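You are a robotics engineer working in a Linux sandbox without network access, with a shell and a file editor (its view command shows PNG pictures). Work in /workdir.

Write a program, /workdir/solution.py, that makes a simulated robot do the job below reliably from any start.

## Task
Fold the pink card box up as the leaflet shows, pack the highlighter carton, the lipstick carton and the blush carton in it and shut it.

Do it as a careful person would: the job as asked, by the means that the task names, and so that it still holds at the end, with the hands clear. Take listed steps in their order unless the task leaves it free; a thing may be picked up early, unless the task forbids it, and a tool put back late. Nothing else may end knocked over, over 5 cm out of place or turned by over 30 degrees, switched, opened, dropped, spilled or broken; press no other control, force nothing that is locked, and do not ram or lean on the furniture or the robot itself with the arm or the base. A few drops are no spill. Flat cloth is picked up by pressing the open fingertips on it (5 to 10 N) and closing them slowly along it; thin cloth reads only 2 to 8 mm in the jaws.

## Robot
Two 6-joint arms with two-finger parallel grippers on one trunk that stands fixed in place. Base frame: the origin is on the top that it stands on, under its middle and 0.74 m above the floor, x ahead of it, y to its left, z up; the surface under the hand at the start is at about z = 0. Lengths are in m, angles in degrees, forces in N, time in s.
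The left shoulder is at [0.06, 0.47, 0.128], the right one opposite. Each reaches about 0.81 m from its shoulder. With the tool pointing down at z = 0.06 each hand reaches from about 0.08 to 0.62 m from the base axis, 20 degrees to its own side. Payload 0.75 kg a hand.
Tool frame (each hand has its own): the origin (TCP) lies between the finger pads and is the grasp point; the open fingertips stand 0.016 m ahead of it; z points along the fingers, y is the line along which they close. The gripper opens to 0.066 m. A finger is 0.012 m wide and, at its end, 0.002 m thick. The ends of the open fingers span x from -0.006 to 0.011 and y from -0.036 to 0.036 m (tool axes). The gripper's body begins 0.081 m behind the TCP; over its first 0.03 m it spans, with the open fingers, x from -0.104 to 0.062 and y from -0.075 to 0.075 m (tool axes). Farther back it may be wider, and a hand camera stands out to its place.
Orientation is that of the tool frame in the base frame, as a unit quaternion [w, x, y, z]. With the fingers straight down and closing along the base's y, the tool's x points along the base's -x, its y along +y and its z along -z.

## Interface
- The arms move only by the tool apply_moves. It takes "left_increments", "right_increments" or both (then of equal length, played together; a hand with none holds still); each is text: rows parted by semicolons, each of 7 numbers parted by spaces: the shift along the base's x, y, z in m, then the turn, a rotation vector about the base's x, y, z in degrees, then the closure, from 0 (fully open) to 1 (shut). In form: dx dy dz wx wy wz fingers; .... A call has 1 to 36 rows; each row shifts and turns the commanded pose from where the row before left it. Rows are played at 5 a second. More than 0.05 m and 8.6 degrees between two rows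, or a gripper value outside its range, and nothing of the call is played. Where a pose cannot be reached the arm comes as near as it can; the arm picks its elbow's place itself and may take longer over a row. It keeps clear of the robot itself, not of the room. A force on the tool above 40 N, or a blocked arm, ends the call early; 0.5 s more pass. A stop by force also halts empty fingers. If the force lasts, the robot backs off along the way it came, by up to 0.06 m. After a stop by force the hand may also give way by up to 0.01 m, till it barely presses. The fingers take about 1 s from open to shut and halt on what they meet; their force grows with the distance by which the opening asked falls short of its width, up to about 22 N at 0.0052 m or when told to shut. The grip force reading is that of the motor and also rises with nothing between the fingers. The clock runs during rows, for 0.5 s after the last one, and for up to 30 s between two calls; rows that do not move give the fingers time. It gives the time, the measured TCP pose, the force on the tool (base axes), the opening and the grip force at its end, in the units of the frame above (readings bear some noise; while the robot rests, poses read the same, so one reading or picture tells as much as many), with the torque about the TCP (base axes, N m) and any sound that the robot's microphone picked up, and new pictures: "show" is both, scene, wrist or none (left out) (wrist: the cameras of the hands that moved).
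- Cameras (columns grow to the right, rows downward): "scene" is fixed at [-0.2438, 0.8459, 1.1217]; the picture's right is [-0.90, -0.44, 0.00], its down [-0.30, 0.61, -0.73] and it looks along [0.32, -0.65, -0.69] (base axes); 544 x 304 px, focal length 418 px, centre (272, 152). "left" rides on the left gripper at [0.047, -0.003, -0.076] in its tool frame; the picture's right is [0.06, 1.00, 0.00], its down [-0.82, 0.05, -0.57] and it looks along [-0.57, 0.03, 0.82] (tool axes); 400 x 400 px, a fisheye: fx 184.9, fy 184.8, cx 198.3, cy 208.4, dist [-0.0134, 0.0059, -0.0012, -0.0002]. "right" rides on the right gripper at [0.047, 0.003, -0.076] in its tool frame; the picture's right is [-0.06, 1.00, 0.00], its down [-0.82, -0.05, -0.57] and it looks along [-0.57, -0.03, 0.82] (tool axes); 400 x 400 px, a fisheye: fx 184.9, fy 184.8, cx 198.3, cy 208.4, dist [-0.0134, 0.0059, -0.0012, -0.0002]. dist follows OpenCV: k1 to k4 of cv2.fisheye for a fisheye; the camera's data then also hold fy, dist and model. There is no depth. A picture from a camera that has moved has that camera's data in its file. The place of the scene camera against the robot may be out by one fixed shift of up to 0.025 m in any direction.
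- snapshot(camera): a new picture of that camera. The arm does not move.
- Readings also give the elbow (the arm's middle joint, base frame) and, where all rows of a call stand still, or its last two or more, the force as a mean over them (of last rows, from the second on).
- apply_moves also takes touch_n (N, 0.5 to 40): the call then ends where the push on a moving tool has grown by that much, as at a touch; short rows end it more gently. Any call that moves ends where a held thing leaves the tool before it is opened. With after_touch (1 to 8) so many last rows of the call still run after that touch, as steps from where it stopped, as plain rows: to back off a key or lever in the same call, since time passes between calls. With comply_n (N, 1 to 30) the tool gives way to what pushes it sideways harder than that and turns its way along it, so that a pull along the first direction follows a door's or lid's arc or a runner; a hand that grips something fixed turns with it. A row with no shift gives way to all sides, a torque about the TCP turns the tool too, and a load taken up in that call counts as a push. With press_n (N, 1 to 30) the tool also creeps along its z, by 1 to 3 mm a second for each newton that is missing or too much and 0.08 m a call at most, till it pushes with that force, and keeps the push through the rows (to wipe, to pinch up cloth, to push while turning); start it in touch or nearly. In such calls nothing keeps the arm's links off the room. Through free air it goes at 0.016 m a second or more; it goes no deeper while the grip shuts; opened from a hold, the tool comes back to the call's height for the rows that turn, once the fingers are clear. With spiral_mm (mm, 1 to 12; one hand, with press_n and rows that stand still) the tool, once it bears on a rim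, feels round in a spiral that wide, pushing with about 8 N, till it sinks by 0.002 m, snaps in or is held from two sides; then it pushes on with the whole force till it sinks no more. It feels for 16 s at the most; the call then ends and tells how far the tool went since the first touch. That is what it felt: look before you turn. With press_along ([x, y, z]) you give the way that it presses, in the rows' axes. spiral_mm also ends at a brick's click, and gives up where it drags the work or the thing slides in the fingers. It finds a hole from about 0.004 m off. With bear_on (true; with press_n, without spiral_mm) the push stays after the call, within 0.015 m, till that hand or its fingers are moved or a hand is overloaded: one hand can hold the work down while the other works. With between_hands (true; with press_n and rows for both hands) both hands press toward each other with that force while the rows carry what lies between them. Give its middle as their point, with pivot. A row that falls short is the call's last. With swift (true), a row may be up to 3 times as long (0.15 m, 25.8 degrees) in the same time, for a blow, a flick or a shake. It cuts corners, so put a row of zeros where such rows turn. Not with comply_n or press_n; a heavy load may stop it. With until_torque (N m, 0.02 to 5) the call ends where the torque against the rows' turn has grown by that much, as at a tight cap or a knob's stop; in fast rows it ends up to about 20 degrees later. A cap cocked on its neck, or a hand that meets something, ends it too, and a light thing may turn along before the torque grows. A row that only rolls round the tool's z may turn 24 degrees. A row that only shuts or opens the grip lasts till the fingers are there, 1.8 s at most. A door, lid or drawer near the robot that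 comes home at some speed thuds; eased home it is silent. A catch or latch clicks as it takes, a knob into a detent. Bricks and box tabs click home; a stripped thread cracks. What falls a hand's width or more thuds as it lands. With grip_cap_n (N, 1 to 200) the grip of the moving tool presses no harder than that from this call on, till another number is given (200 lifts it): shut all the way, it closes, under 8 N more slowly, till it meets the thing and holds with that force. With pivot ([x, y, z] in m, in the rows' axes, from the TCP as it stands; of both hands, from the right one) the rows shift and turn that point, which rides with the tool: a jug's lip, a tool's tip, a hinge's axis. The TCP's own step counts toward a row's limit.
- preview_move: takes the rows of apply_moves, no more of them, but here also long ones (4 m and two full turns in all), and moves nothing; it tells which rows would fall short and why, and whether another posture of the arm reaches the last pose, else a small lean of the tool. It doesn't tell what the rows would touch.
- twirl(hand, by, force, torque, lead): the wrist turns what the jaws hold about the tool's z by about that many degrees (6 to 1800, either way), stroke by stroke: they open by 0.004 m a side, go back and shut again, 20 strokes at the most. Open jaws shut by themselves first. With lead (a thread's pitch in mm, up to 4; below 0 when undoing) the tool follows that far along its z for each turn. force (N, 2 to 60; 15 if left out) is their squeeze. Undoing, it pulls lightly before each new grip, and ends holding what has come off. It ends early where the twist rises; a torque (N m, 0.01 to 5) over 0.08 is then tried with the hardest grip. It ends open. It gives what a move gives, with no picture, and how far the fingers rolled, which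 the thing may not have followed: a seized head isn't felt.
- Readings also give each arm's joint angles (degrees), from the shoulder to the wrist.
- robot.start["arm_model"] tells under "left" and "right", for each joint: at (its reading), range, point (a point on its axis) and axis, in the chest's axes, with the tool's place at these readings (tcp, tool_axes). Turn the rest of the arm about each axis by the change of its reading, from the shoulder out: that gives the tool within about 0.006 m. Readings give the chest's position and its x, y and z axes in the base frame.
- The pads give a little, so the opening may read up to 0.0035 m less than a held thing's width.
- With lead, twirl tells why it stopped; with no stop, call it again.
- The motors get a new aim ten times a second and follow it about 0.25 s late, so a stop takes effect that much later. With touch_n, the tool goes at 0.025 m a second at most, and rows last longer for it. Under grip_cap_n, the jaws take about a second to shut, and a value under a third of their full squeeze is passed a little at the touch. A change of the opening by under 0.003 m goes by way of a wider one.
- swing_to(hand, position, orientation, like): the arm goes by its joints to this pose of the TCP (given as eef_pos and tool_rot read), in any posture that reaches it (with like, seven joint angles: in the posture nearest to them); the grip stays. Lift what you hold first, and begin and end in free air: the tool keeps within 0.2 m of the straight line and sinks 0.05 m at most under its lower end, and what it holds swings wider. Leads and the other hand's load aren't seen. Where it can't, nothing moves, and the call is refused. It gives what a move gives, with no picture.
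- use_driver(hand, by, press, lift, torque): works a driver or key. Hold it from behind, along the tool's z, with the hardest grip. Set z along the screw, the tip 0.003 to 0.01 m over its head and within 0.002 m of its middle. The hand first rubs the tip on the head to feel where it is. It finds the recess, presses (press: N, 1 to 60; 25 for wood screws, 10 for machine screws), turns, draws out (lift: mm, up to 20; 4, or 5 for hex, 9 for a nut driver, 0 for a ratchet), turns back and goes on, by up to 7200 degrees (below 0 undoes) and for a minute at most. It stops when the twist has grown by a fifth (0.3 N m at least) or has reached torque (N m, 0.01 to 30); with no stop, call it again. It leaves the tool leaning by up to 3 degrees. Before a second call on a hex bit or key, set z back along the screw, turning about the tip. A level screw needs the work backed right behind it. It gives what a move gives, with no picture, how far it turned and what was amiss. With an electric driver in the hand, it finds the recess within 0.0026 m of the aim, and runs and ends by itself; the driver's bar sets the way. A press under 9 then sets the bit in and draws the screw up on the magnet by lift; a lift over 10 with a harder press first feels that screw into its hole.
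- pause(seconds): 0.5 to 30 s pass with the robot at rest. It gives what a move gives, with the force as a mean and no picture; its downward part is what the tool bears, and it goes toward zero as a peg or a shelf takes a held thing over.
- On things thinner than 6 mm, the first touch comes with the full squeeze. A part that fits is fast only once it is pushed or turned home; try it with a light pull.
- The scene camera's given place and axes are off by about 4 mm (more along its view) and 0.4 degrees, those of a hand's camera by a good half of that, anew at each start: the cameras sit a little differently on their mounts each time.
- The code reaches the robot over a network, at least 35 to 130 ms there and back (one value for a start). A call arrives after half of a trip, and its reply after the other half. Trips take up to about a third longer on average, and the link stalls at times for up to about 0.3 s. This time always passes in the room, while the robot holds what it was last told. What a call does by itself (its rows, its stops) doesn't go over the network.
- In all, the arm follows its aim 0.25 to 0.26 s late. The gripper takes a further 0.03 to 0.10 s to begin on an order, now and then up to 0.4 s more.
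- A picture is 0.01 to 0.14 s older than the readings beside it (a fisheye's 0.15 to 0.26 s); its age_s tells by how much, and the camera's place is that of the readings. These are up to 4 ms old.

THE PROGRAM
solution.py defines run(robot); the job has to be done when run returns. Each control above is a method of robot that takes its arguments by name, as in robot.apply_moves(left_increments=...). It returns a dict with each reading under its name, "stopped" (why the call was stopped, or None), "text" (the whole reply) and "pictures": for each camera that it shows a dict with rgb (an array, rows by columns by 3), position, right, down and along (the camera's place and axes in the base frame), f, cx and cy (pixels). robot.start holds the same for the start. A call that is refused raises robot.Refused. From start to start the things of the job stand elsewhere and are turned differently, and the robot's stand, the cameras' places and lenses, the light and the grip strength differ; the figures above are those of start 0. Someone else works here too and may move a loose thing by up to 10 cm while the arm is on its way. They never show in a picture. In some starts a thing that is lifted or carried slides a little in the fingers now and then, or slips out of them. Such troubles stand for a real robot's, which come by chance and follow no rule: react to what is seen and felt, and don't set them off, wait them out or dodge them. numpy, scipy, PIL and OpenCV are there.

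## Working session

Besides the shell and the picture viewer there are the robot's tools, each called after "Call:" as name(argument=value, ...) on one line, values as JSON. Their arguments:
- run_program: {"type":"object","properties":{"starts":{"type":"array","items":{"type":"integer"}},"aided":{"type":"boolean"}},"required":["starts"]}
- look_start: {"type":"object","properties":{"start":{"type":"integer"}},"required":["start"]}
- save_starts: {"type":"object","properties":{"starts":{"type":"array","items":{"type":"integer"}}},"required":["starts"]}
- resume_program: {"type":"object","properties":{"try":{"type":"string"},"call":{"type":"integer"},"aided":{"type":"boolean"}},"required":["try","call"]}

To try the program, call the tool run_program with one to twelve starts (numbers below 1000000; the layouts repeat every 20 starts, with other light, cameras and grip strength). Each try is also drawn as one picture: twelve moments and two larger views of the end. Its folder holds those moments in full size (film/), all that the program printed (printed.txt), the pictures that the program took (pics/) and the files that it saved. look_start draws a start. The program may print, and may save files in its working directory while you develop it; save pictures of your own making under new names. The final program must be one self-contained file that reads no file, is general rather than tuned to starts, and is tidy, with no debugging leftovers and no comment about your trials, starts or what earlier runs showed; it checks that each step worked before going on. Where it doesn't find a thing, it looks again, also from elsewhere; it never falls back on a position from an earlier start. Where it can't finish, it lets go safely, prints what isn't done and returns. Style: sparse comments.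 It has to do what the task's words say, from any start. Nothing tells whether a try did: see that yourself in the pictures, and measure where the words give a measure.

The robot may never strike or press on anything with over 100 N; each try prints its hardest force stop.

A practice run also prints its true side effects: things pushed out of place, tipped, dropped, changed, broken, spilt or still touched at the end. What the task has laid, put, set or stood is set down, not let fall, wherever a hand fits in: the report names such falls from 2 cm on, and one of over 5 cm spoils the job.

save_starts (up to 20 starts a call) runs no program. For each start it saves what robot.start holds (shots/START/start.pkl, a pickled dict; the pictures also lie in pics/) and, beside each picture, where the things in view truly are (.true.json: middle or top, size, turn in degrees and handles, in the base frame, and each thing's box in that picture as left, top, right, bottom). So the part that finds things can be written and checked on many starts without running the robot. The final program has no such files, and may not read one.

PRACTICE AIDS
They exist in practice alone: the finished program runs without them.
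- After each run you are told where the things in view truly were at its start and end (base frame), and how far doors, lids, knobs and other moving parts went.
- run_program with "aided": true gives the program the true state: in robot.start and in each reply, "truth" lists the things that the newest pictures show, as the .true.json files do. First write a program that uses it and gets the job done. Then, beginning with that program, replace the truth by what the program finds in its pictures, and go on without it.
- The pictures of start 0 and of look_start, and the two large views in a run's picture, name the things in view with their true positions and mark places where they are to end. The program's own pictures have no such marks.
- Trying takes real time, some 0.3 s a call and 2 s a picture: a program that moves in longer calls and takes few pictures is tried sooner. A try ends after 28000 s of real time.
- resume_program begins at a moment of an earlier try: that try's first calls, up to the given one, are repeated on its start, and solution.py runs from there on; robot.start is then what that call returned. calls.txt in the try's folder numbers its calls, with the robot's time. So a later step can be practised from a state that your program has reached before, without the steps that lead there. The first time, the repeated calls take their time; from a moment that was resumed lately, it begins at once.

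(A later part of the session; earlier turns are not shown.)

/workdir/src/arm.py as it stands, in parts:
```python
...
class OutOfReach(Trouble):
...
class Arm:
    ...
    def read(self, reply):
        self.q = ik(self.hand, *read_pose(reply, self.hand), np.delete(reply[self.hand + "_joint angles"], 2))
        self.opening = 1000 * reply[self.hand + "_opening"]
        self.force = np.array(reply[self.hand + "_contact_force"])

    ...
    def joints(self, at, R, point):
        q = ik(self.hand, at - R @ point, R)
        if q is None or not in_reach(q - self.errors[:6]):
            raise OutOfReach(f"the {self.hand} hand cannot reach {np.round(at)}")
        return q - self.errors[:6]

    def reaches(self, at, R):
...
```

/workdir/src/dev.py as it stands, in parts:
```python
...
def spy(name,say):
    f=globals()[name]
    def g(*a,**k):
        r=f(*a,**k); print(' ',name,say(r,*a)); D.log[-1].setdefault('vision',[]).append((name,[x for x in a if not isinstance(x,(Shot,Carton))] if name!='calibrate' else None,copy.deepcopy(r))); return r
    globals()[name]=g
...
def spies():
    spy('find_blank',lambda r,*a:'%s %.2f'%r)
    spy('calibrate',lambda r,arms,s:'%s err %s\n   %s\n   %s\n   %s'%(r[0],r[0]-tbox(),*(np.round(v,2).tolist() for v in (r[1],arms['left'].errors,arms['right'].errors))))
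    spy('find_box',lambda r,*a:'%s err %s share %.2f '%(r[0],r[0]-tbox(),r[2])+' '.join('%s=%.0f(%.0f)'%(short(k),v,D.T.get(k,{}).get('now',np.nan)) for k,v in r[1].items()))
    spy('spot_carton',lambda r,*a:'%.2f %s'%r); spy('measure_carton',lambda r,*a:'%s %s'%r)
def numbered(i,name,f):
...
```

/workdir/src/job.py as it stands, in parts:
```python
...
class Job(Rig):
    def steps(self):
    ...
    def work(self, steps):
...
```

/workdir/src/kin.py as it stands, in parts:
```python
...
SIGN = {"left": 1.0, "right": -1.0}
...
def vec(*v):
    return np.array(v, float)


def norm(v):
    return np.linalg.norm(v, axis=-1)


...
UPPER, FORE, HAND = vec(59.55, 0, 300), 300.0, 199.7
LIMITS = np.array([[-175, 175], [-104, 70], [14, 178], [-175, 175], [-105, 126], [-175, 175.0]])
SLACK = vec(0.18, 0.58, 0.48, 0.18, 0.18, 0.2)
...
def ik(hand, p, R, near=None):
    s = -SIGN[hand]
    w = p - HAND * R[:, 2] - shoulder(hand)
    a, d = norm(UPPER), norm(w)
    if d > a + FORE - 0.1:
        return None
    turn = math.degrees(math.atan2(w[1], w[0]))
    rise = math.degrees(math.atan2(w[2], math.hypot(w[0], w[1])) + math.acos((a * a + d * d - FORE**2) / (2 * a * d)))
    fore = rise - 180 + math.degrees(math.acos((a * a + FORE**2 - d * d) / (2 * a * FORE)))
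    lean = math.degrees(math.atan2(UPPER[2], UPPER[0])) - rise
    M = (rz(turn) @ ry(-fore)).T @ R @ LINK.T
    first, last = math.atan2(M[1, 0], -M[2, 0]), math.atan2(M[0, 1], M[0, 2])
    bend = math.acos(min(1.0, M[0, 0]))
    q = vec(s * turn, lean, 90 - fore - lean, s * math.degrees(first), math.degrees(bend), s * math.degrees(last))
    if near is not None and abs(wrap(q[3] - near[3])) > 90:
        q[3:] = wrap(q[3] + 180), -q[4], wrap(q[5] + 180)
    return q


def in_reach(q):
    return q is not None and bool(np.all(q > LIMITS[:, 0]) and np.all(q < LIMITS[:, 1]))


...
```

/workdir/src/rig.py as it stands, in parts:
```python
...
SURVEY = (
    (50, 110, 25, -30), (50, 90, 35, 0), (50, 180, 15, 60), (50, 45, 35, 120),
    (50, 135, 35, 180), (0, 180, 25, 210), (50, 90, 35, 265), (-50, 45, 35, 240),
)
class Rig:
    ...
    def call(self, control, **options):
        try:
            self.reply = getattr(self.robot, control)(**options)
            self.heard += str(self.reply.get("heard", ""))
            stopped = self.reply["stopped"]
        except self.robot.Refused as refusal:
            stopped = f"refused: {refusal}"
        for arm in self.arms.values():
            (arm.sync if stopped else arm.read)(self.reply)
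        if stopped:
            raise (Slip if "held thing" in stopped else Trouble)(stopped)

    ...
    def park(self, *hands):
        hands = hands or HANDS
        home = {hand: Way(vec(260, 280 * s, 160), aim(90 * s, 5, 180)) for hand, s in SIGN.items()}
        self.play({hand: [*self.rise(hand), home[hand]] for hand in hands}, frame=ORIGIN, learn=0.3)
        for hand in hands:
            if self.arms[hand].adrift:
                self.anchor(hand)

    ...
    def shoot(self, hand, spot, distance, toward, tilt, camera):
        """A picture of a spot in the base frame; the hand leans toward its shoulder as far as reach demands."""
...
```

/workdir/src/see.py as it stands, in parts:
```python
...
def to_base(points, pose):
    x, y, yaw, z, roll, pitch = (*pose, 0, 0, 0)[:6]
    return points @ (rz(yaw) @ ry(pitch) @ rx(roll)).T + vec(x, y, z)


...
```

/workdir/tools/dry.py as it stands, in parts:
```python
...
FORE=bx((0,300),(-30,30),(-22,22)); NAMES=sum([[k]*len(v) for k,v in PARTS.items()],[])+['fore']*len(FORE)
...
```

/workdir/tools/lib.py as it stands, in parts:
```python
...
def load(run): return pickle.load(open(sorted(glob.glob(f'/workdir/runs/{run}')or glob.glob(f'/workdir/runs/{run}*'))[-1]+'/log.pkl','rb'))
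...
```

```bash
cd /workdir && cat tools/dry.py; python3 - <<'E'
import pickle,glob
L=pickle.load(open(glob.glob('runs/032_start0')[0]+'/log.pkl','rb'))
for e in L:
    if 'reach' in e['text']: print(e['text']); break
print(L[3].keys()); print(L[3]['text'])
for e in L:
    if e.get('pictures'): 
        for k,v in e['pictures'].items(): print({a:b for a,b in v.items() if a!='rgb'})
        break
E
```

```text
import sys,pickle,json,numpy as np
sys.path.insert(0,'/workdir')
import solution as S
from scipy.spatial.transform import Rotation as Rot
from scipy.spatial import cKDTree
def hexa(c,n=8):
    c=np.array(c,float).reshape(2,2,2,3); N=[int(np.abs(np.diff(c,axis=k)).max()/n)+2 for k in range(3)]
    g=np.stack(np.meshgrid(*[np.linspace(0,1,k) for k in N],indexing='ij'),-1).reshape(-1,3); g=g[((g==0)|(g==1)).any(1)]
    return sum(c[i,j,k]*(np.abs(1-np.array([i,j,k])-g)).prod(1)[:,None] for i in(0,1) for j in(0,1) for k in(0,1))
def bx(x,y,z): return hexa([(a,b,c) for a in x for b in y for c in z])
def fing(s):
    L=((15.5,(-1,9),(0,2)),(-49,(-24,28),(4.5,24.5)),(-77,(-18,18),(4.5,30)))
    return np.vstack([hexa([(x,s*y,z) for z,xs,ys in L[i:i+2] for x in xs for y in ys],5) for i in(0,1)])
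PARTS=dict(rail=bx((-20,20),(-75,75),(-101,-77)),fish=bx((15,62),(-10,10),(-93,-73)),d405=bx((-122,-20),(-22,22),(-142,-95)),wrist=bx((-28,28),(-35,35),(-225,-101)),fa=fing(1),fb=fing(-1))
FORE=bx((0,300),(-30,30),(-22,22)); NAMES=sum([[k]*len(v) for k,v in PARTS.items()],[])+['fore']*len(FORE)
def cloud(h,q,gap):
    p,R=S.fk(h,q); P=np.vstack([v+{'fa':1,'fb':-1}.get(k,0)*gap/2*S.Y for k,v in PARTS.items()])@R.T+p
    U=S.rz(-S.SIGN[h]*q[0])@S.ry(q[1]); return np.vstack([P,FORE@(U@S.ry(q[2]-90)).T+S.shoulder(h)+U@S.UPPER])
BODY=np.array([n not in('fa','fb') for n in NAMES])
def check(C):
    d,i=cKDTree(C['left']).query(C['right'],distance_upper_bound=45); k=d.argmin(); best=(d[k],'l_'+NAMES[min(i[k],len(NAMES)-1)],'r_'+NAMES[k])
    for h in C:
        d=np.hypot(C[h][:,0],C[h][:,1])-np.where(C[h][:,2]<45,45,22); best=min(best,(d.min(),h[0]+'_'+NAMES[d.argmin()],'pole'))
    return best,min(C[h][BODY,2].min() for h in C)
ROWS={h:[] for h in S.HANDS}; _row=S.Arm.row
def row(s,q,gap,*a): ROWS[s.hand].append((q,gap,s.errors[:6])); return _row(s,q,gap,*a)
S.Arm.row=row
class Fake:
    class Refused(Exception): pass
    def __init__(s,i):
        if ':' in i:
            run,n=i.split(':'); import glob; L=pickle.load(open(sorted(glob.glob(f'/workdir/runs/{run}*'))[-1]+'/log.pkl','rb')); s.start=[e for e in L if e['n']==int(n)][-1]
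        else:
            s.start=pickle.load(open(f'/workdir/shots/{i}/start.pkl','rb')); s.start['truth']=json.load(open(f'/workdir/shots/{i}/pics/000_scene.true.json'))['things']
        s.r=dict(s.start); s.r['pictures']={}; s.off={h:np.zeros(6) for h in S.HANDS}
    def apply_moves(s,**k):
        s.r=dict(s.r); rows={h:ROWS[h][:] for h in S.HANDS if ROWS[h]}
        for h in rows:
            ROWS[h].clear()
            for r in k[h+'_increments'].split(';'): v=np.array(r.split(),float); assert S.norm(v[:3])<0.05 and S.norm(v[3:6])<8.6,v
        C={h:cloud(h,S.ik(h,*S.read_pose(s.r,h))+s.off[h],1000*s.r[h+'_opening']) for h in S.HANDS}
        best=(999,); low=999; n=len(list(rows.values())[0])
        for i in range(n):
            for h in rows: q,g,off=rows[h][i]; C[h]=cloud(h,q+off,g)
            b,l=check(C); best=min(best,b); low=min(low,l)
        t=''
        for h in rows:
            q=np.array([r[0] for r in rows[h]]); p,R=S.fk(h,q[-1]); s.r[h+'_opening']=max(rows[h][-1][1],W[0] if h=='right' else 1.4)/1000; s.r[h+'_contact_force']=-S.D.job.arms[h].push+(0,0,3*(S.D.job.arms[h].tip(q=q[-1])[2]<3.5))
            s.r[h+'_eef_pos']=p/1000; s.r[h+'_tool_rot']=Rot.from_matrix(R).as_quat(scalar_first=True); s.r[h+'_joint angles']=np.insert(q[-1],2,0)
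            t+=' '.join('%d'%v for v in q[-1])+'; '
            if q[:,4].min()<18: t+='Q5 %d '%q[:,4].min()
            if len(q)>1 and np.abs(np.diff(q,axis=0)).max()>15: t+='JUMP %d '%np.abs(np.diff(q,axis=0)).max()
        if best[0]<25: t+='NEAR %d %s %s '%best
        if low<40: t+='low %d'%low
        s.r['heard']='click, click'*(k.get('grip_cap_n')==6); s.r['text']=t; s.r['time']+=n/5+.6
        return s.r
    def swing_to(s,hand,position,orientation): s.r=dict(s.r); s.r[hand+'_eef_pos']=position; s.r[hand+'_tool_rot']=orientation; return s.r
    def snapshot(s,camera): return dict(s.r,text='taken')
    def pause(s,seconds): return s.r
W=[1.4]; CART={}
class Shot:
    def __init__(s,arm,r): s.arm=arm; W[0]=1.4
def setup(i):
    Q=np.load('/workdir/v/truepose.npy')[i]
    for t in json.load(open(f'/workdir/shots/{i}/pics/000_scene.true.json'))['things']+json.load(open(f'/workdir/shots/{i}/pics/000_right.true.json'))['things']:
        if t['name'].endswith('carton'): CART[round(t['size'][0]*1000)]=S.vec(1000*t['centre'][0],1000*t['centre'][1],t['yaw'])
    S.Shot=Shot; S.find_blank=lambda *a:(np.r_[Q,0,0,0],1); S.calibrate=lambda *a:(Q,[0]); S.find_box=lambda s,p,a,u:(p,a,1)
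    def spot(s,c,around,floor):
        if floor==S.CARD: return 1,S.to_base(S.vec(1.6,c.place,0),S.D.job.box)
        W[0]=c.width-1; return 1,CART.get(c.length,S.vec(150,-280,0))
    S.spot_carton=spot; S.measure_carton=lambda s,c,p,f:(p,np.zeros(2))
if __name__=='__main__':
    import os,io,contextlib,re; os.chdir('/tmp'); setup(int(re.sub(r'.*start|:.*','',sys.argv[1]))%20); b=io.StringIO()
    try:
        with contextlib.redirect_stdout(b): S.run(Fake(sys.argv[1]))
    finally:
        for l in b.getvalue().split('\n'):
            if l and (len(sys.argv)>2 or re.search('Q5|JUMP|NEAR|low|Error|Not done|reach|not |^t=',l)): print(re.sub(r' e\[.*?\] F\[.*?\]','',l))
dict_keys(['stopped', 'text', 'time', 'left_eef_pos', 'left_tool_rot', 'left_contact_force', 'left_torque', 'left_opening', 'left_gripper_force', 'left_joint angles', 'left_elbow', 'right_eef_pos', 'right_tool_rot', 'right_contact_force', 'right_torque', 'right_opening', 'right_gripper_force', 'right_joint angles', 'right_elbow', 'chest position', 'chest axes', 'truth', 'pictures', 'tag', 'n', 'step', 'goal', 'moved', 'state', 'T', 'after', 'next'])
time: 5.5
left_eef_pos: [0.263, 0.2814, 0.1748]
left_tool_rot: [0.0, 0.0, 0.999, -0.043]
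left_contact_force: [1.2, 0.0, 2.5]
left_torque: [0.09, 0.09, 0.0]
left_opening: 0.066
left_gripper_force: 0.0
left_joint angles: [40.2, -16.5, 0.0, 117.8, 3.9, 75.6, 39.2]
left_elbow: [0.0391, 0.488, 0.433]
right_eef_pos: [0.2625, -0.2813, 0.1721]
right_tool_rot: [-0.007, 0.001, 0.999, 0.037]
right_contact_force: [-0.6, 0.4, 2.9]
right_torque: [-0.15, 0.09, 0.02]
right_opening: 0.066
right_gripper_force: 0.0
right_joint angles: [40.2, -15.9, 0.0, 117.7, 3.9, 76.0, 39.4]
right_elbow: [0.041, -0.486, 0.4331]
chest position: [0.0, -0.0001, 0.128]
chest axes: [[1.0, 0.0, 0.0], [0.0, 1.0, 0.0], [0.0, 0.0, 1.0]]
{'position': array([0.2261, 0.0455, 0.2801]), 'right': array([ 0.9986,  0.0515, -0.0105]), 'down': array([ 0.041 , -0.64  ,  0.7674]), 'along': array([ 0.0328, -0.7667, -0.6411]), 'f': 184.9, 'cx': 198.3, 'cy': 208.4, 'fy': 184.8, 'dist': array([-0.0134,  0.0059, -0.0012, -0.0002]), 'model': 'fisheye', 'age_s': 0.216}
```

```bash
cd /workdir && python3 - <<'E'
import re
s=open('src/kin.py').read()
s=s.replace("""    a, d = norm(UPPER), norm(w)
    if d > a + FORE - 0.1:
        return None
""","""    a = norm(UPPER)
    d = np.clip(norm(w), 50, a + FORE - 0.01)
""").replace("[14, 178]","[28, 178]").replace("return q is not None and bool(","return bool(")
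open('src/kin.py','w').write(s)
s=open('src/arm.py').read()
s=s.replace("""        q = ik(self.hand, at - R @ point, R)
        if q is None or not in_reach(q - self.errors[:6]):
            raise OutOfReach(f"the {self.hand} hand cannot reach {np.round(at)}")
        return q - self.errors[:6]
""","""        q = ik(self.hand, at - R @ point, R) - self.errors[:6]
        if not in_reach(q):
            raise OutOfReach(f"the {self.hand} hand cannot reach {np.round(at)}")
        return q
""")
open('src/arm.py','w').write(s)
s=open('src/rig.py').read()
s=s.replace("""            stopped = self.reply["stopped"]
""","""            stopped = self.reply["stopped"] or "a hand fell short" * ("out of reach" in self.reply["text"])
""")
open('src/rig.py','w').write(s)
s=open('src/dev.py').read()
s=s.replace("spy('measure_carton',lambda r,*a:'%s %s'%r)","spy('measure_carton',lambda r,*a:'%s med %s sd %s'%(r[0],np.median(r[1],1),r[1].std(1)))")
open('src/dev.py','w').write(s)
E
cat > exp/f2.py <<'E'
def main(job,steps):
    job.work(steps[:1])
    rng=np.random.default_rng(1)
    for hand,s in SIGN.items():
        poses=list(SURVEY[::-1])+[(rng.uniform(-50,80),rng.uniform(45,200),rng.uniform(5,30),c) for c in np.linspace(-20,250,8)]
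        for k,(aside,toward,tilt,camera) in enumerate(poses):
            spot=vec(265,to_base(55*X,job.box)[1]+aside*s,0)
            with suppress(OutOfReach):
                job.shoot(hand,spot,245 if k<8 else rng.uniform(190,300),toward*s,tilt,camera*s)
                if k%2==0:
                    job.call('pause',seconds=1.5); job.call('snapshot',camera=hand)
        job.park(hand)
E
./mk f2; python3 tools/dry.py 0 | tail
```

```text
steps 0 None
#19 shoot |r[242 -195 143] ['62 -24 134 -16 36 72; JUMP 16 '] 
#26 shoot |l[46 184 101] ['49 1 119 37 37 109; JUMP 18 '] 
#36 shoot |l[17 38 190] ['80 25 58 -10 87 -119; JUMP 15 NEAR 9 l_d405 pole '] 
#36 main ['80 25 58 -10 87 -119; JUMP 15 NEAR 9 l_d405 pole '] 
#38 shoot |l[27 105 175] ['68 11 84 5 69 -94; NEAR 16 l_d405 pole '] 
#42 shoot |l[115 8 124] ['74 44 40 -11 81 29; NEAR 20 l_d405 r_rail '] 
#42 main ['74 44 40 -11 81 29; NEAR 20 l_d405 r_rail '] 
#58 shoot |r[124 -121 126] ['39 -24 138 36 47 -161; JUMP 15 '] 
#58 main ['39 -24 138 36 47 -161; JUMP 15 '] 
t=163 real 1
```

```bash
cd /workdir && sed -i 's/rng.uniform(45,200),rng.uniform(5,30),c) for c in np.linspace(-20,250,8)/rng.uniform(45,130),rng.uniform(10,30),c) for c in np.linspace(-20,250,8)/; s/uniform(190,300)/uniform(190,250)/' exp/f2.py; ./mk f2; for i in 0 10 18; do python3 tools/dry.py $i | grep -v 'JUMP 1[0-9] .]' | tail -5; done
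```

```text
steps 0 None
t=163 real 1
t=163 real 1
t=162 real 1
```

Call:
run_program(starts=[0,10,18], aided=true)

```text
start 0: the program crashed; ended at 84 s after 26 calls; force stops 0; side effects: none; picture: runs/033_start0/film.png
truly, at the start (base frame, m): pink card box middle [0.155, -0.057, 0.001], turned -113.0 degrees; highlighter carton middle [0.01, -0.301, 0.017], turned -92.0 degrees; pink card box inside top [0.157, -0.058, 0.003], turned -113.0 degrees; lipstick carton middle [0.097, -0.313, 0.019], turned -103.0 degrees; blush carton middle [0.184, -0.324, 0.017], turned -106.0 degrees; white wash cloth middle [0.305, -0.492, 0.019], its own corners [[0.378, -0.444, 0.003], [0.371, -0.555, 0.003], [0.236, -0.451, 0.003], [0.378, -0.417, 0.013]], 36% lying open; pink card box right lid wing middle [0.282, -0.227, 0.001], turned to 0.0 degrees (shut 90.0, open 0.0); lilac tray middle [0.44, -0.755, 0.018], turned -90.0 degrees; narrow work board middle [0.097, -0.313, 0.004], turned -98.0 degrees; white tray middle [0.125, -0.712, 0.018], turned -90.0 degrees; pink card box right back ear middle [0.194, -0.201, 0.001], turned to 0.0 degrees (shut 90.0, open 0.0); pink card box lid flap middle [0.397, -0.16, 0.001], turned to 0.0 degrees (shut 90.0, open 0.0); pink card box lid middle [0.32, -0.127, 0.001], turned to -0.0 degrees (shut 90.0, open 0.0)
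truly, at the end (base frame, m): pink card box middle [0.155, -0.057, 0.001], turned -113.0 degrees; highlighter carton middle [0.01, -0.301, 0.017], turned -92.0 degrees; pink card box inside top [0.157, -0.058, 0.003], turned -113.0 degrees; lipstick carton middle [0.097, -0.313, 0.019], turned -103.0 degrees; blush carton middle [0.184, -0.324, 0.017], turned -106.0 degrees; pink card box left lid wing middle [0.365, -0.03, 0.001], turned to 0.0 degrees (shut 90.0, open 0.0); pink card box left back ear middle [0.285, 0.015, 0.001], turned to 0.0 degrees (shut 90.0, open 0.0); pink card box lid middle [0.32, -0.127, 0.001], turned to -0.0 degrees (shut 90.0, open 0.0); pink card box back wall middle [0.24, -0.093, 0.001], turned to -0.0 degrees (shut 90.0, open 0.0); pink card box lid flap middle [0.397, -0.16, 0.001], turned to 0.0 degrees (shut 90.0, open 0.0); pink card box right lid wing middle [0.282, -0.227, 0.001], turned to 0.0 degrees (shut 90.0, open 0.0); pink card box right back ear middle [0.194, -0.201, 0.001], turned to 0.0 degrees (shut 90.0, open 0.0); pink card box left side middle [0.201, 0.051, 0.001], turned to -0.0 degrees (shut 90.0, open 0.0); box leaflet middle [0.58, -0.009, 0.133], turned -84.0 degrees; narrow work board middle [0.097, -0.313, 0.004], turned -98.0 degrees; white wash cloth middle [0.305, -0.492, 0.019], its own corners [[0.378, -0.444, 0.003], [0.371, -0.555, 0.003], [0.236, -0.451, 0.003], [0.378, -0.417, 0.013]], 36% lying open
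truly, parts that move: pink card box right lid wing turns from 90 (shut) to 0 (open) degrees: 0 at the start, 0 to 0 on the way, 0 at the end; pink card box right back ear turns from 90 (shut) to 0 (open) degrees: 0 at the start, 0 to 0 on the way, 0 at the end; pink card box lid flap turns from 90 (shut) to 0 (open) degrees: 0 at the start, 0 to 0 on the way, 0 at the end; pink card box lid turns from 90 (shut) to 0 (open) degrees: -0 at the start, -0 to -0 on the way, -0 at the end; pink card box back wall turns from 90 (shut) to 0 (open) degrees: -0 at the start, -0 to -0 on the way, -0 at the end; pink card box right side turns from 90 (shut) to 0 (open) degrees: -0 at the start, -0 to -0 on the way, -0 at the end; pink card box left side turns from 90 (shut) to 0 (open) degrees: -0 at the start, -0 to -0 on the way, -0 at the end; pink card box left front ear turns from 90 (shut) to 0 (open) degrees: -0 at the start, -0 to -0 on the way, -0 at the end
  13.3   4.5   1.6] 0.92
#19 shoot |r[241 -195 141] e[-1.2 -0.7 -2.2] F[2 4 1]  
  find_blank [148.6 -39.  -23.5  17.3   3.    2.9] 0.99
#20 shoot |r[233 -98 154] e[-1.2 1.1 -1. ] F[-1 -4 -1]  
  find_blank [139.2 -44.7 -22.6   3.1   1.4   3.9] 0.99
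#21 shoot |r[269 -251 99] e[-0.1 -0.1 -2. ] F[0 1 2]  
  find_blank [178.  -44.1 -26.8   9.8   3.7  -0.7] 1.00
#22 shoot |r[344 -122 101] e[0.6 -0.2 -0.5] F[-4 -3 0]  
  find_blank [163.7 -34.2 -25.8   5.4   4.7   0.9] 0.91
#23 park |r[259 -279 159] e[-0.8 0.7 -0.8] F[4 3 0]  
  calibrate [149.3 -60.5 -23.4] err [-5.7 -3.5 -0.4]
   [0.19, 0.13, 0.27, 0.13, 0.2, 0.31, 0.15, 0.16, 0.26, 0.15, 0.2, 0.19, 0.24, 0.18, 0.17, 0.16]
   [0.38, -0.34, 0.14, 1.22, -0.32, -3.81, 1.69, 0.67, -3.31, -0.36, -0.42, 0.0]
   [0.62, 0.23, 0.22, -3.69, 2.48, 1.09, 4.88, 0.13, -3.37, 0.46, -0.06, -0.0]
== -> True
The box is folded, packed and shut.
#24 shoot |l[169 97 104] e[-0.3 -0.7 2.2] F[-9 4 -1]  
#25 main  
#26 main  
Traceback (most recent call last):
  File "solution.py", line 1155, in run
    main(job,[numbered(i,*s) for i,s in enumerate(job.steps())])
    ~~~~^^^^^^^^^^^^^^^^^^^^^^^^^^^^^^^^^^^^^^^^^^^^^^^^^^^^^^^^
  File "solution.py", line 1169, in main
    job.call('pause',seconds=1.5); job.call('snapshot',camera=hand)
                                   ~~~~~~~~^^^^^^^^^^^^^^^^^^^^^^^^
  File "solution.py", line 1117, in call
    try: return _call(s,control,**k)
                ~~~~~^^^^^^^^^^^^^^^
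  File "solution.py", line 602, in call
    (arm.sync if stopped else arm.read)(self.reply)
    ~~~~~~~~~~~~~~~~~~~~~~~~~~~~~~~~~~~^^^^^^^^^^^^
  File "solution.py", line 172, in read
    self.q = ik(self.hand, *read_pose(reply, self.hand), np.delete(reply[self.hand + "_joint angles"], 2))
                            ~~~~~~~~~^^^^^^^^^^^^^^^^^^
  File "solution.py", line 116, in read_pose
    w, x, y, z = reply[hand + "_tool_rot"]
                 ~~~~~^^^^^^^^^^^^^^^^^^^^
KeyError: 'left_tool_rot'

Traceback (most recent call last):
  File "solution.py", line 1157, in run
    finally: pickle.dump(D.log,open('log.pkl','wb')); print('t=%.0f real %.0f'%(job.reply['time'],_time.time()-D.t0)+'\n'*2500)
                                                                                ~~~~~~~~~^^^^^^^^
KeyError: 'time'

start 10: the program crashed; ended at 85 s after 26 calls; force stops 0; side effects: none; picture: runs/033_start10/film.png
truly, at the start (base frame, m): pink card box middle [0.186, -0.053, 0.001], turned -65.0 degrees; highlighter carton middle [0.291, -0.328, 0.017], turned 97.0 degrees; pink card box inside top [0.187, -0.052, 0.003], turned -65.0 degrees; lipstick carton middle [0.203, -0.33, 0.019], turned 86.0 degrees; blush carton middle [0.115, -0.332, 0.017], turned 83.0 degrees; white wash cloth middle [0.305, -0.492, 0.019], its own corners [[0.377, -0.445, 0.003], [0.37, -0.555, 0.003], [0.236, -0.451, 0.003], [0.378, -0.417, 0.013]], 36% lying open; narrow work board middle [0.203, -0.33, 0.004], turned 91.0 degrees; pink card box right side middle [0.236, -0.159, 0.001], turned to -0.0 degrees (shut 90.0, open 0.0); pink card box right back ear middle [0.319, -0.12, 0.001], turned to 0.0 degrees (shut 90.0, open 0.0); pink card box right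 front ear middle [0.153, -0.198, 0.001], turned to -0.0 degrees (shut 90.0, open 0.0); lilac tray middle [0.44, -0.755, 0.018], turned -90.0 degrees; pink card box right lid wing middle [0.397, -0.071, 0.001], turned to 0.0 degrees (shut 90.0, open 0.0); pink card box left lid wing middle [0.305, 0.122, 0.001], turned to 0.0 degrees (shut 90.0, open 0.0)
truly, at the end (base frame, m): pink card box middle [0.186, -0.053, 0.001], turned -65.0 degrees; highlighter carton middle [0.291, -0.328, 0.017], turned 97.0 degrees; pink card box inside top [0.187, -0.052, 0.003], turned -65.0 degrees; lipstick carton middle [0.203, -0.33, 0.019], turned 86.0 degrees; blush carton middle [0.115, -0.332, 0.017], turned 83.0 degrees; pink card box lid middle [0.348, 0.024, 0.001], turned to -0.0 degrees (shut 90.0, open 0.0); pink card box lid flap middle [0.423, 0.06, 0.001], turned to 0.0 degrees (shut 90.0, open 0.0); pink card box back wall middle [0.269, -0.013, 0.001], turned to -0.0 degrees (shut 90.0, open 0.0); pink card box right lid wing middle [0.397, -0.071, 0.001], turned to 0.0 degrees (shut 90.0, open 0.0); pink card box left lid wing middle [0.305, 0.122, 0.001], turned to 0.0 degrees (shut 90.0, open 0.0); pink card box right back ear middle [0.319, -0.12, 0.001], turned to 0.0 degrees (shut 90.0, open 0.0); pink card box left back ear middle [0.218, 0.093, 0.001], turned to 0.0 degrees (shut 90.0, open 0.0); narrow work board middle [0.203, -0.33, 0.004], turned 91.0 degrees; pink card box right side middle [0.236, -0.159, 0.001], turned to -0.0 degrees (shut 90.0, open 0.0); pink card box right front ear middle [0.153, -0.198, 0.001], turned to -0.0 degrees (shut 90.0, open 0.0); box leaflet middle [0.589, -0.044, 0.133], turned -96.0 degrees
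truly, parts that move: pink card box right side turns from 90 (shut) to 0 (open) degrees: -0 at the start, -0 to -0 on the way, -0 at the end; pink card box right back ear turns from 90 (shut) to 0 (open) degrees: 0 at the start, 0 to 0 on the way, 0 at the end; pink card box right front ear turns from 90 (shut) to 0 (open) degrees: -0 at the start, -0 to -0 on the way, -0 at the end; pink card box right lid wing turns from 90 (shut) to 0 (open) degrees: 0 at the start, 0 to 0 on the way, 0 at the end; pink card box left lid wing turns from 90 (shut) to 0 (open) degrees: 0 at the start, 0 to 0 on the way, 0 at the end; pink card box left back ear turns from 90 (shut) to 0 (open) degrees: 0 at the start, 0 to 0 on the way, 0 at the end; pink card box front wall turns from 90 (shut) to 0 (open) degrees: -0 at the start, -0 to -0 on the way, -0 at the end; pink card box wall top turns from 90 (shut) to 0 (open) degrees: -0 at the start, -0 to -0 on the way, -0 at the end
25.5  13.4   2.    1.8] 0.89
#19 shoot |r[242 -147 140] e[-0.3 -0.7 -3.2] F[2 5 1]  
  find_blank [183.7 -69.3  23.6  -7.9  -0.4   2.8] 1.00
#20 shoot |r[233 -52 153] e[-0.6 0.4 -1.6] F[-1 -6 -2]  
  find_blank [176.8 -70.5  24.1  -3.5  -0.2   3.2] 1.00
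#21 shoot |r[268 -205 97] e[-1.1 -1.7 -4. ] F[2 2 1]  
  find_blank [181.3 -49.9  24.7  12.5   2.5   1.5] 0.92
#22 shoot |r[345 -75 102] e[1.3 -0.5 0.4] F[-5 -5 -1]  
  find_blank [179.1 -53.9  25.4  17.8   2.4   1.9] 0.90
#23 park |r[261 -279 159] e[0.6 1. -1.1] F[5 4 1]  
  calibrate [186.6 -51.   25.9] err [0.6 2.  0.9]
   [0.1, 0.12, 0.33, 0.17, 0.22, 0.24, 0.16, 0.49, 0.13, 0.13, 0.24, 0.14, 0.29, 0.21, 0.17, 0.23]
   [1.08, -0.15, 0.25, -3.78, -0.2, -1.12, -1.55, 0.5, 2.27, -0.17, -0.18, 0.01]
   [1.74, 0.43, -0.79, -2.52, -1.69, 1.06, -2.32, 1.07, 1.21, -0.27, -0.36, 0.01]
== -> True
The box is folded, packed and shut.
#24 shoot |l[170 -7 103] e[-1. 0.2 0.9] F[-3 7 -1]  
#25 main  
#26 main  
Traceback (most recent call last):
  File "solution.py", line 1155, in run
    main(job,[numbered(i,*s) for i,s in enumerate(job.steps())])
    ~~~~^^^^^^^^^^^^^^^^^^^^^^^^^^^^^^^^^^^^^^^^^^^^^^^^^^^^^^^^
  File "solution.py", line 1169, in main
    job.call('pause',seconds=1.5); job.call('snapshot',camera=hand)
                                   ~~~~~~~~^^^^^^^^^^^^^^^^^^^^^^^^
  File "solution.py", line 1117, in call
    try: return _call(s,control,**k)
                ~~~~~^^^^^^^^^^^^^^^
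  File "solution.py", line 602, in call
    (arm.sync if stopped else arm.read)(self.reply)
    ~~~~~~~~~~~~~~~~~~~~~~~~~~~~~~~~~~~^^^^^^^^^^^^
  File "solution.py", line 172, in read
    self.q = ik(self.hand, *read_pose(reply, self.hand), np.delete(reply[self.hand + "_joint angles"], 2))
                            ~~~~~~~~~^^^^^^^^^^^^^^^^^^
  File "solution.py", line 116, in read_pose
    w, x, y, z = reply[hand + "_tool_rot"]
                 ~~~~~^^^^^^^^^^^^^^^^^^^^
KeyError: 'left_tool_rot'

Traceback (most recent call last):
  File "solution.py", line 1157, in run
    finally: pickle.dump(D.log,open('log.pkl','wb')); print('t=%.0f real %.0f'%(job.reply['time'],_time.time()-D.t0)+'\n'*2500)
                                                                                ~~~~~~~~~^^^^^^^^
KeyError: 'time'

start 18: the program crashed; ended at 82 s after 26 calls; force stops 0; side effects: none; picture: runs/033_start18/film.png
truly, at the start (base frame, m): pink card box middle [0.186, 0.026, 0.001], turned -119.0 degrees; highlighter carton middle [0.075, -0.251, 0.017], turned -86.0 degrees; pink card box inside top [0.188, 0.025, 0.003], turned -119.0 degrees; lipstick carton middle [0.163, -0.253, 0.019], turned -97.0 degrees; blush carton middle [0.251, -0.256, 0.017], turned -100.0 degrees; white wash cloth middle [0.305, -0.442, 0.019], its own corners [[0.377, -0.395, 0.003], [0.37, -0.505, 0.003], [0.236, -0.401, 0.003], [0.378, -0.367, 0.013]], 36% lying open; narrow work board middle [0.163, -0.253, 0.004], turned -92.0 degrees; pink card box right lid wing middle [0.295, -0.156, 0.001], turned to 0.0 degrees (shut 90.0, open 0.0); pink card box right back ear middle [0.21, -0.121, 0.001], turned to 0.0 degrees (shut 90.0, open 0.0); pink card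 box lid flap middle [0.416, -0.101, 0.001], turned to 0.0 degrees (shut 90.0, open 0.0); pink card box lid middle [0.343, -0.061, 0.001], turned to -0.0 degrees (shut 90.0, open 0.0); lilac tray middle [0.44, -0.705, 0.018], turned -90.0 degrees; white tray middle [0.125, -0.662, 0.018], turned -90.0 degrees; pink card box right side middle [0.129, -0.077, 0.001], turned to -0.0 degrees (shut 90.0, open 0.0); pink card box back wall middle [0.267, -0.019, 0.001], turned to -0.0 degrees (shut 90.0, open 0.0); pink card box left side middle [0.243, 0.129, 0.001], turned to -0.0 degrees (shut 90.0, open 0.0)
truly, at the end (base frame, m): pink card box middle [0.186, 0.026, 0.001], turned -119.0 degrees; highlighter carton middle [0.075, -0.251, 0.017], turned -86.0 degrees; pink card box inside top [0.188, 0.025, 0.003], turned -119.0 degrees; lipstick carton middle [0.163, -0.253, 0.019], turned -97.0 degrees; blush carton middle [0.251, -0.256, 0.017], turned -100.0 degrees; pink card box left back ear middle [0.323, 0.084, 0.001], turned to 0.0 degrees (shut 90.0, open 0.0); pink card box left lid wing middle [0.398, 0.031, 0.001], turned to 0.0 degrees (shut 90.0, open 0.0); pink card box back wall middle [0.267, -0.019, 0.001], turned to -0.0 degrees (shut 90.0, open 0.0); pink card box lid middle [0.343, -0.061, 0.001], turned to -0.0 degrees (shut 90.0, open 0.0); pink card box left side middle [0.243, 0.129, 0.001], turned to -0.0 degrees (shut 90.0, open 0.0); narrow work board middle [0.163, -0.253, 0.004], turned -92.0 degrees; pink card box lid flap middle [0.416, -0.101, 0.001], turned to 0.0 degrees (shut 90.0, open 0.0); pink card box right lid wing middle [0.295, -0.156, 0.001], turned to 0.0 degrees (shut 90.0, open 0.0); white wash cloth middle [0.305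, -0.442, 0.019], its own corners [[0.377, -0.395, 0.003], [0.37, -0.505, 0.003], [0.236, -0.401, 0.003], [0.378, -0.367, 0.013]], 36% lying open; pink card box right back ear middle [0.21, -0.121, 0.001], turned to 0.0 degrees (shut 90.0, open 0.0); box leaflet middle [0.593, -0.031, 0.133], turned -85.0 degrees
truly, parts that move: pink card box right lid wing turns from 90 (shut) to 0 (open) degrees: 0 at the start, 0 to 0 on the way, 0 at the end; pink card box right back ear turns from 90 (shut) to 0 (open) degrees: 0 at the start, 0 to 0 on the way, 0 at the end; pink card box lid flap turns from 90 (shut) to 0 (open) degrees: 0 at the start, 0 to 0 on the way, 0 at the end; pink card box lid turns from 90 (shut) to 0 (open) degrees: -0 at the start, -0 to -0 on the way, -0 at the end; pink card box right side turns from 90 (shut) to 0 (open) degrees: -0 at the start, -0 to -0 on the way, -0 at the end; pink card box back wall turns from 90 (shut) to 0 (open) degrees: -0 at the start, -0 to -0 on the way, -0 at the end; pink card box left side turns from 90 (shut) to 0 (open) degrees: -0 at the start, -0 to -0 on the way, -0 at the end; pink card box left front ear turns from 90 (shut) to 0 (open) degrees: -0 at the start, -0 to -0 on the way, -0 at the end
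7.5   2.9   2. ] 0.89
#19 shoot |r[240 -111 140] e[-1.6 -1.6 -3.4] F[2 6 1]  
  find_blank [173.7  25.3 -29.    8.3   0.1   2. ] 0.99
#20 shoot |r[232 -15 153] e[-1.9 -0.5 -1.5] F[-1 -7 -2]  
  find_blank [168.5  27.8 -28.1   5.6  -0.8   2.9] 0.99
#21 shoot |r[268 -168 99] e[-0.7 -2.1 -2.2] F[4 4 -1]  
  find_blank [190.9  32.3 -29.9  17.9   2.    0.6] 0.89
#22 shoot |r[343 -38 101] e[-0.6 -1. -0.4] F[-5 -5 -1]  
  find_blank [185.9  34.4 -29.   19.6   2.8   1.9] 0.88
#23 park |r[260 -281 158] e[-0.3 -0.7 -2.2] F[4 3 0]  
  calibrate [187.   23.  -28.9] err [ 1.  -3.   0.1]
   [0.13, 0.15, 0.18, 0.11, 0.16, 0.3, 0.13, 0.15, 0.46, 0.16, 0.39, 0.24, 0.2, 0.22, 0.17, 0.18]
   [-0.27, -0.29, 0.07, 1.9, -0.97, -0.9, -0.35, 1.41, -3.52, 0.13, -0.08, -0.0]
   [0.25, 0.46, -0.15, -2.67, 0.86, 1.34, -4.31, 1.57, 5.37, -0.05, 0.14, -0.0]
== -> True
The box is folded, packed and shut.
#24 shoot |l[130 94 102] e[1.7 2.8 -0.3] F[-6 1 -1]  
#25 main  
#26 main  
Traceback (most recent call last):
  File "solution.py", line 1155, in run
    main(job,[numbered(i,*s) for i,s in enumerate(job.steps())])
    ~~~~^^^^^^^^^^^^^^^^^^^^^^^^^^^^^^^^^^^^^^^^^^^^^^^^^^^^^^^^
  File "solution.py", line 1169, in main
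    job.call('pause',seconds=1.5); job.call('snapshot',camera=hand)
                                   ~~~~~~~~^^^^^^^^^^^^^^^^^^^^^^^^
  File "solution.py", line 1117, in call
    try: return _call(s,control,**k)
                ~~~~~^^^^^^^^^^^^^^^
  File "solution.py", line 602, in call
    (arm.sync if stopped else arm.read)(self.reply)
    ~~~~~~~~~~~~~~~~~~~~~~~~~~~~~~~~~~~^^^^^^^^^^^^
  File "solution.py", line 172, in read
    self.q = ik(self.hand, *read_pose(reply, self.hand), np.delete(reply[self.hand + "_joint angles"], 2))
                            ~~~~~~~~~^^^^^^^^^^^^^^^^^^
  File "solution.py", line 116, in read_pose
    w, x, y, z = reply[hand + "_tool_rot"]
                 ~~~~~^^^^^^^^^^^^^^^^^^^^
KeyError: 'left_tool_rot'

Traceback (most recent call last):
  File "solution.py", line 1157, in run
    finally: pickle.dump(D.log,open('log.pkl','wb')); print('t=%.0f real %.0f'%(job.reply['time'],_time.time()-D.t0)+'\n'*2500)
                                                                                ~~~~~~~~~^^^^^^^^
KeyError: 'time'
```

```bash
cd /workdir && sed -i "s/job.call('pause',seconds=1.5); job.call('snapshot',camera=hand)/job.call('apply_moves',show='wrist',**{hand+'_increments':';'.join(['0 0 0 0 0 0 0']*6)})/" exp/f2.py; ./mk f2
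```

```text
steps 0 None
```

Call:
run_program(starts=[0,10,18], aided=true)

```text
start 0: the program ran to its end; ended at 204 s after 73 calls; force stops 0; side effects: none; picture: runs/034_start0/film.png
truly, at the start (base frame, m): pink card box middle [0.155, -0.057, 0.001], turned -113.0 degrees; highlighter carton middle [0.01, -0.301, 0.017], turned -92.0 degrees; pink card box inside top [0.157, -0.058, 0.003], turned -113.0 degrees; lipstick carton middle [0.097, -0.313, 0.019], turned -103.0 degrees; blush carton middle [0.184, -0.324, 0.017], turned -106.0 degrees; white wash cloth middle [0.305, -0.492, 0.019], its own corners [[0.378, -0.444, 0.003], [0.371, -0.555, 0.003], [0.236, -0.451, 0.003], [0.378, -0.417, 0.013]], 36% lying open; pink card box right lid wing middle [0.282, -0.227, 0.001], turned to 0.0 degrees (shut 90.0, open 0.0); lilac tray middle [0.44, -0.755, 0.018], turned -90.0 degrees; narrow work board middle [0.097, -0.313, 0.004], turned -98.0 degrees; white tray middle [0.125, -0.712, 0.018], turned -90.0 degrees; pink card box right back ear middle [0.194, -0.201, 0.001], turned to 0.0 degrees (shut 90.0, open 0.0); pink card box lid flap middle [0.397, -0.16, 0.001], turned to 0.0 degrees (shut 90.0, open 0.0); pink card box lid middle [0.32, -0.127, 0.001], turned to -0.0 degrees (shut 90.0, open 0.0)
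truly, at the end (base frame, m): pink card box middle [0.155, -0.057, 0.001], turned -113.0 degrees; highlighter carton middle [0.01, -0.301, 0.017], turned -92.0 degrees; pink card box inside top [0.157, -0.058, 0.003], turned -113.0 degrees; lipstick carton middle [0.097, -0.313, 0.019], turned -103.0 degrees; blush carton middle [0.184, -0.324, 0.017], turned -106.0 degrees; pink card box right lid wing middle [0.282, -0.227, 0.001], turned to 0.0 degrees (shut 90.0, open 0.0); pink card box right back ear middle [0.194, -0.201, 0.001], turned to 0.0 degrees (shut 90.0, open 0.0); pink card box lid middle [0.32, -0.127, 0.001], turned to -0.0 degrees (shut 90.0, open 0.0); pink card box lid flap middle [0.397, -0.16, 0.001], turned to 0.0 degrees (shut 90.0, open 0.0); narrow work board middle [0.097, -0.313, 0.004], turned -98.0 degrees; pink card box back wall middle [0.24, -0.093, 0.001], turned to -0.0 degrees (shut 90.0, open 0.0); pink card box right side middle [0.109, -0.165, 0.001], turned to -0.0 degrees (shut 90.0, open 0.0); white wash cloth middle [0.305, -0.492, 0.019], its own corners [[0.378, -0.444, 0.003], [0.371, -0.555, 0.003], [0.236, -0.451, 0.003], [0.378, -0.417, 0.013]], 36% lying open; pink card box left side middle [0.201, 0.051, 0.001], turned to -0.0 degrees (shut 90.0, open 0.0); pink card box left front ear middle [0.116, 0.087, 0.001], turned to -0.0 degrees (shut 90.0, open 0.0); pink card box left lid wing middle [0.365, -0.03, 0.001], turned to 0.0 degrees (shut 90.0, open 0.0)
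truly, parts that move: pink card box right lid wing turns from 90 (shut) to 0 (open) degrees: 0 at the start, 0 to 0 on the way, 0 at the end; pink card box right back ear turns from 90 (shut) to 0 (open) degrees: 0 at the start, 0 to 0 on the way, 0 at the end; pink card box lid flap turns from 90 (shut) to 0 (open) degrees: 0 at the start, 0 to 0 on the way, 0 at the end; pink card box lid turns from 90 (shut) to 0 (open) degrees: -0 at the start, -0 to -0 on the way, -0 at the end; pink card box back wall turns from 90 (shut) to 0 (open) degrees: -0 at the start, -0 to -0 on the way, -0 at the end; pink card box right side turns from 90 (shut) to 0 (open) degrees: -0 at the start, -0 to -0 on the way, -0 at the end; pink card box left side turns from 90 (shut) to 0 (open) degrees: -0 at the start, -0 to -0 on the way, -0 at the end; pink card box left front ear turns from 90 (shut) to 0 (open) degrees: -0 at the start, -0 to -0 on the way, -0 at the end

start 10: the program ran to its end; ended at 204 s after 73 calls; force stops 0; side effects: none; picture: runs/034_start10/film.png
truly, at the start (base frame, m): pink card box middle [0.186, -0.053, 0.001], turned -65.0 degrees; highlighter carton middle [0.291, -0.328, 0.017], turned 97.0 degrees; pink card box inside top [0.187, -0.052, 0.003], turned -65.0 degrees; lipstick carton middle [0.203, -0.33, 0.019], turned 86.0 degrees; blush carton middle [0.115, -0.332, 0.017], turned 83.0 degrees; white wash cloth middle [0.305, -0.492, 0.019], its own corners [[0.377, -0.445, 0.003], [0.37, -0.555, 0.003], [0.236, -0.451, 0.003], [0.378, -0.417, 0.013]], 36% lying open; narrow work board middle [0.203, -0.33, 0.004], turned 91.0 degrees; pink card box right side middle [0.236, -0.159, 0.001], turned to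 -0.0 degrees (shut 90.0, open 0.0); pink card box right back ear middle [0.319, -0.12, 0.001], turned to 0.0 degrees (shut 90.0, open 0.0); pink card box right front ear middle [0.153, -0.198, 0.001], turned to -0.0 degrees (shut 90.0, open 0.0); lilac tray middle [0.44, -0.755, 0.018], turned -90.0 degrees; pink card box right lid wing middle [0.397, -0.071, 0.001], turned to 0.0 degrees (shut 90.0, open 0.0); pink card box left lid wing middle [0.305, 0.122, 0.001], turned to 0.0 degrees (shut 90.0, open 0.0)
truly, at the end (base frame, m): pink card box middle [0.186, -0.053, 0.001], turned -65.0 degrees; highlighter carton middle [0.291, -0.328, 0.017], turned 97.0 degrees; pink card box inside top [0.187, -0.052, 0.003], turned -65.0 degrees; lipstick carton middle [0.203, -0.33, 0.019], turned 86.0 degrees; blush carton middle [0.115, -0.332, 0.017], turned 83.0 degrees; narrow work board middle [0.203, -0.33, 0.004], turned 91.0 degrees; pink card box right side middle [0.236, -0.159, 0.001], turned to -0.0 degrees (shut 90.0, open 0.0); pink card box right front ear middle [0.153, -0.198, 0.001], turned to -0.0 degrees (shut 90.0, open 0.0); pink card box left lid wing middle [0.305, 0.122, 0.001], turned to 0.0 degrees (shut 90.0, open 0.0); pink card box right back ear middle [0.319, -0.12, 0.001], turned to 0.0 degrees (shut 90.0, open 0.0); pink card box left back ear middle [0.218, 0.093, 0.001], turned to 0.0 degrees (shut 90.0, open 0.0); white wash cloth middle [0.305, -0.492, 0.019], its own corners [[0.377, -0.445, 0.003], [0.37, -0.555, 0.003], [0.236, -0.451, 0.003], [0.378, -0.417, 0.013]], 36% lying open; pink card box front wall middle [0.103, -0.092, 0.001], turned to -0.0 degrees (shut 90.0, open 0.0); pink card box right lid wing middle [0.397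, -0.071, 0.001], turned to 0.0 degrees (shut 90.0, open 0.0); pink card box wall top middle [0.077, -0.104, 0.001], turned to -0.0 degrees (shut 90.0, open 0.0); pink card box left side middle [0.136, 0.054, 0.001], turned to -0.0 degrees (shut 90.0, open 0.0)
truly, parts that move: pink card box right side turns from 90 (shut) to 0 (open) degrees: -0 at the start, -0 to -0 on the way, -0 at the end; pink card box right back ear turns from 90 (shut) to 0 (open) degrees: 0 at the start, 0 to 0 on the way, 0 at the end; pink card box right front ear turns from 90 (shut) to 0 (open) degrees: -0 at the start, -0 to -0 on the way, -0 at the end; pink card box right lid wing turns from 90 (shut) to 0 (open) degrees: 0 at the start, 0 to 0 on the way, 0 at the end; pink card box left lid wing turns from 90 (shut) to 0 (open) degrees: 0 at the start, 0 to 0 on the way, 0 at the end; pink card box left back ear turns from 90 (shut) to 0 (open) degrees: 0 at the start, 0 to 0 on the way, 0 at the end; pink card box front wall turns from 90 (shut) to 0 (open) degrees: -0 at the start, -0 to -0 on the way, -0 at the end; pink card box wall top turns from 90 (shut) to 0 (open) degrees: -0 at the start, -0 to -0 on the way, -0 at the end

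start 18: the program ran to its end; ended at 198 s after 73 calls; force stops 0; side effects: none; picture: runs/034_start18/film.png
truly, at the start (base frame, m): pink card box middle [0.186, 0.026, 0.001], turned -119.0 degrees; highlighter carton middle [0.075, -0.251, 0.017], turned -86.0 degrees; pink card box inside top [0.188, 0.025, 0.003], turned -119.0 degrees; lipstick carton middle [0.163, -0.253, 0.019], turned -97.0 degrees; blush carton middle [0.251, -0.256, 0.017], turned -100.0 degrees; white wash cloth middle [0.305, -0.442, 0.019], its own corners [[0.377, -0.395, 0.003], [0.37, -0.505, 0.003], [0.236, -0.401, 0.003], [0.378, -0.367, 0.013]], 36% lying open; narrow work board middle [0.163, -0.253, 0.004], turned -92.0 degrees; pink card box right lid wing middle [0.295, -0.156, 0.001], turned to 0.0 degrees (shut 90.0, open 0.0); pink card box right back ear middle [0.21, -0.121, 0.001], turned to 0.0 degrees (shut 90.0, open 0.0); pink card box lid flap middle [0.416, -0.101, 0.001], turned to 0.0 degrees (shut 90.0, open 0.0); pink card box lid middle [0.343, -0.061, 0.001], turned to -0.0 degrees (shut 90.0, open 0.0); lilac tray middle [0.44, -0.705, 0.018], turned -90.0 degrees; white tray middle [0.125, -0.662, 0.018], turned -90.0 degrees; pink card box right side middle [0.129, -0.077, 0.001], turned to -0.0 degrees (shut 90.0, open 0.0); pink card box back wall middle [0.267, -0.019, 0.001], turned to -0.0 degrees (shut 90.0, open 0.0); pink card box left side middle [0.243, 0.129, 0.001], turned to -0.0 degrees (shut 90.0, open 0.0)
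truly, at the end (base frame, m): pink card box middle [0.186, 0.026, 0.001], turned -119.0 degrees; highlighter carton middle [0.075, -0.251, 0.017], turned -86.0 degrees; pink card box inside top [0.188, 0.025, 0.003], turned -119.0 degrees; lipstick carton middle [0.163, -0.253, 0.019], turned -97.0 degrees; blush carton middle [0.251, -0.256, 0.017], turned -100.0 degrees; narrow work board middle [0.163, -0.253, 0.004], turned -92.0 degrees; pink card box right lid wing middle [0.295, -0.156, 0.001], turned to 0.0 degrees (shut 90.0, open 0.0); white wash cloth middle [0.305, -0.442, 0.019], its own corners [[0.377, -0.395, 0.003], [0.37, -0.505, 0.003], [0.236, -0.401, 0.003], [0.378, -0.367, 0.013]], 36% lying open; pink card box left front ear middle [0.163, 0.173, 0.001], turned to -0.0 degrees (shut 90.0, open 0.0); pink card box left side middle [0.243, 0.129, 0.001], turned to -0.0 degrees (shut 90.0, open 0.0); pink card box right back ear middle [0.21, -0.121, 0.001], turned to 0.0 degrees (shut 90.0, open 0.0); pink card box left back ear middle [0.323, 0.084, 0.001], turned to 0.0 degrees (shut 90.0, open 0.0); pink card box lid middle [0.343, -0.061, 0.001], turned to -0.0 degrees (shut 90.0, open 0.0); pink card box lid flap middle [0.416, -0.101, 0.001], turned to 0.0 degrees (shut 90.0, open 0.0); pink card box right side middle [0.129, -0.077, 0.001], turned to -0.0 degrees (shut 90.0, open 0.0); pink card box back wall middle [0.267, -0.019, 0.001], turned to -0.0 degrees (shut 90.0, open 0.0)
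truly, parts that move: pink card box right lid wing turns from 90 (shut) to 0 (open) degrees: 0 at the start, 0 to 0 on the way, 0 at the end; pink card box right back ear turns from 90 (shut) to 0 (open) degrees: 0 at the start, 0 to 0 on the way, 0 at the end; pink card box lid flap turns from 90 (shut) to 0 (open) degrees: 0 at the start, 0 to 0 on the way, 0 at the end; pink card box lid turns from 90 (shut) to 0 (open) degrees: -0 at the start, -0 to -0 on the way, -0 at the end; pink card box right side turns from 90 (shut) to 0 (open) degrees: -0 at the start, -0 to -0 on the way, -0 at the end; pink card box back wall turns from 90 (shut) to 0 (open) degrees: -0 at the start, -0 to -0 on the way, -0 at the end; pink card box left side turns from 90 (shut) to 0 (open) degrees: -0 at the start, -0 to -0 on the way, -0 at the end; pink card box left front ear turns from 90 (shut) to 0 (open) degrees: -0 at the start, -0 to -0 on the way, -0 at the end
```

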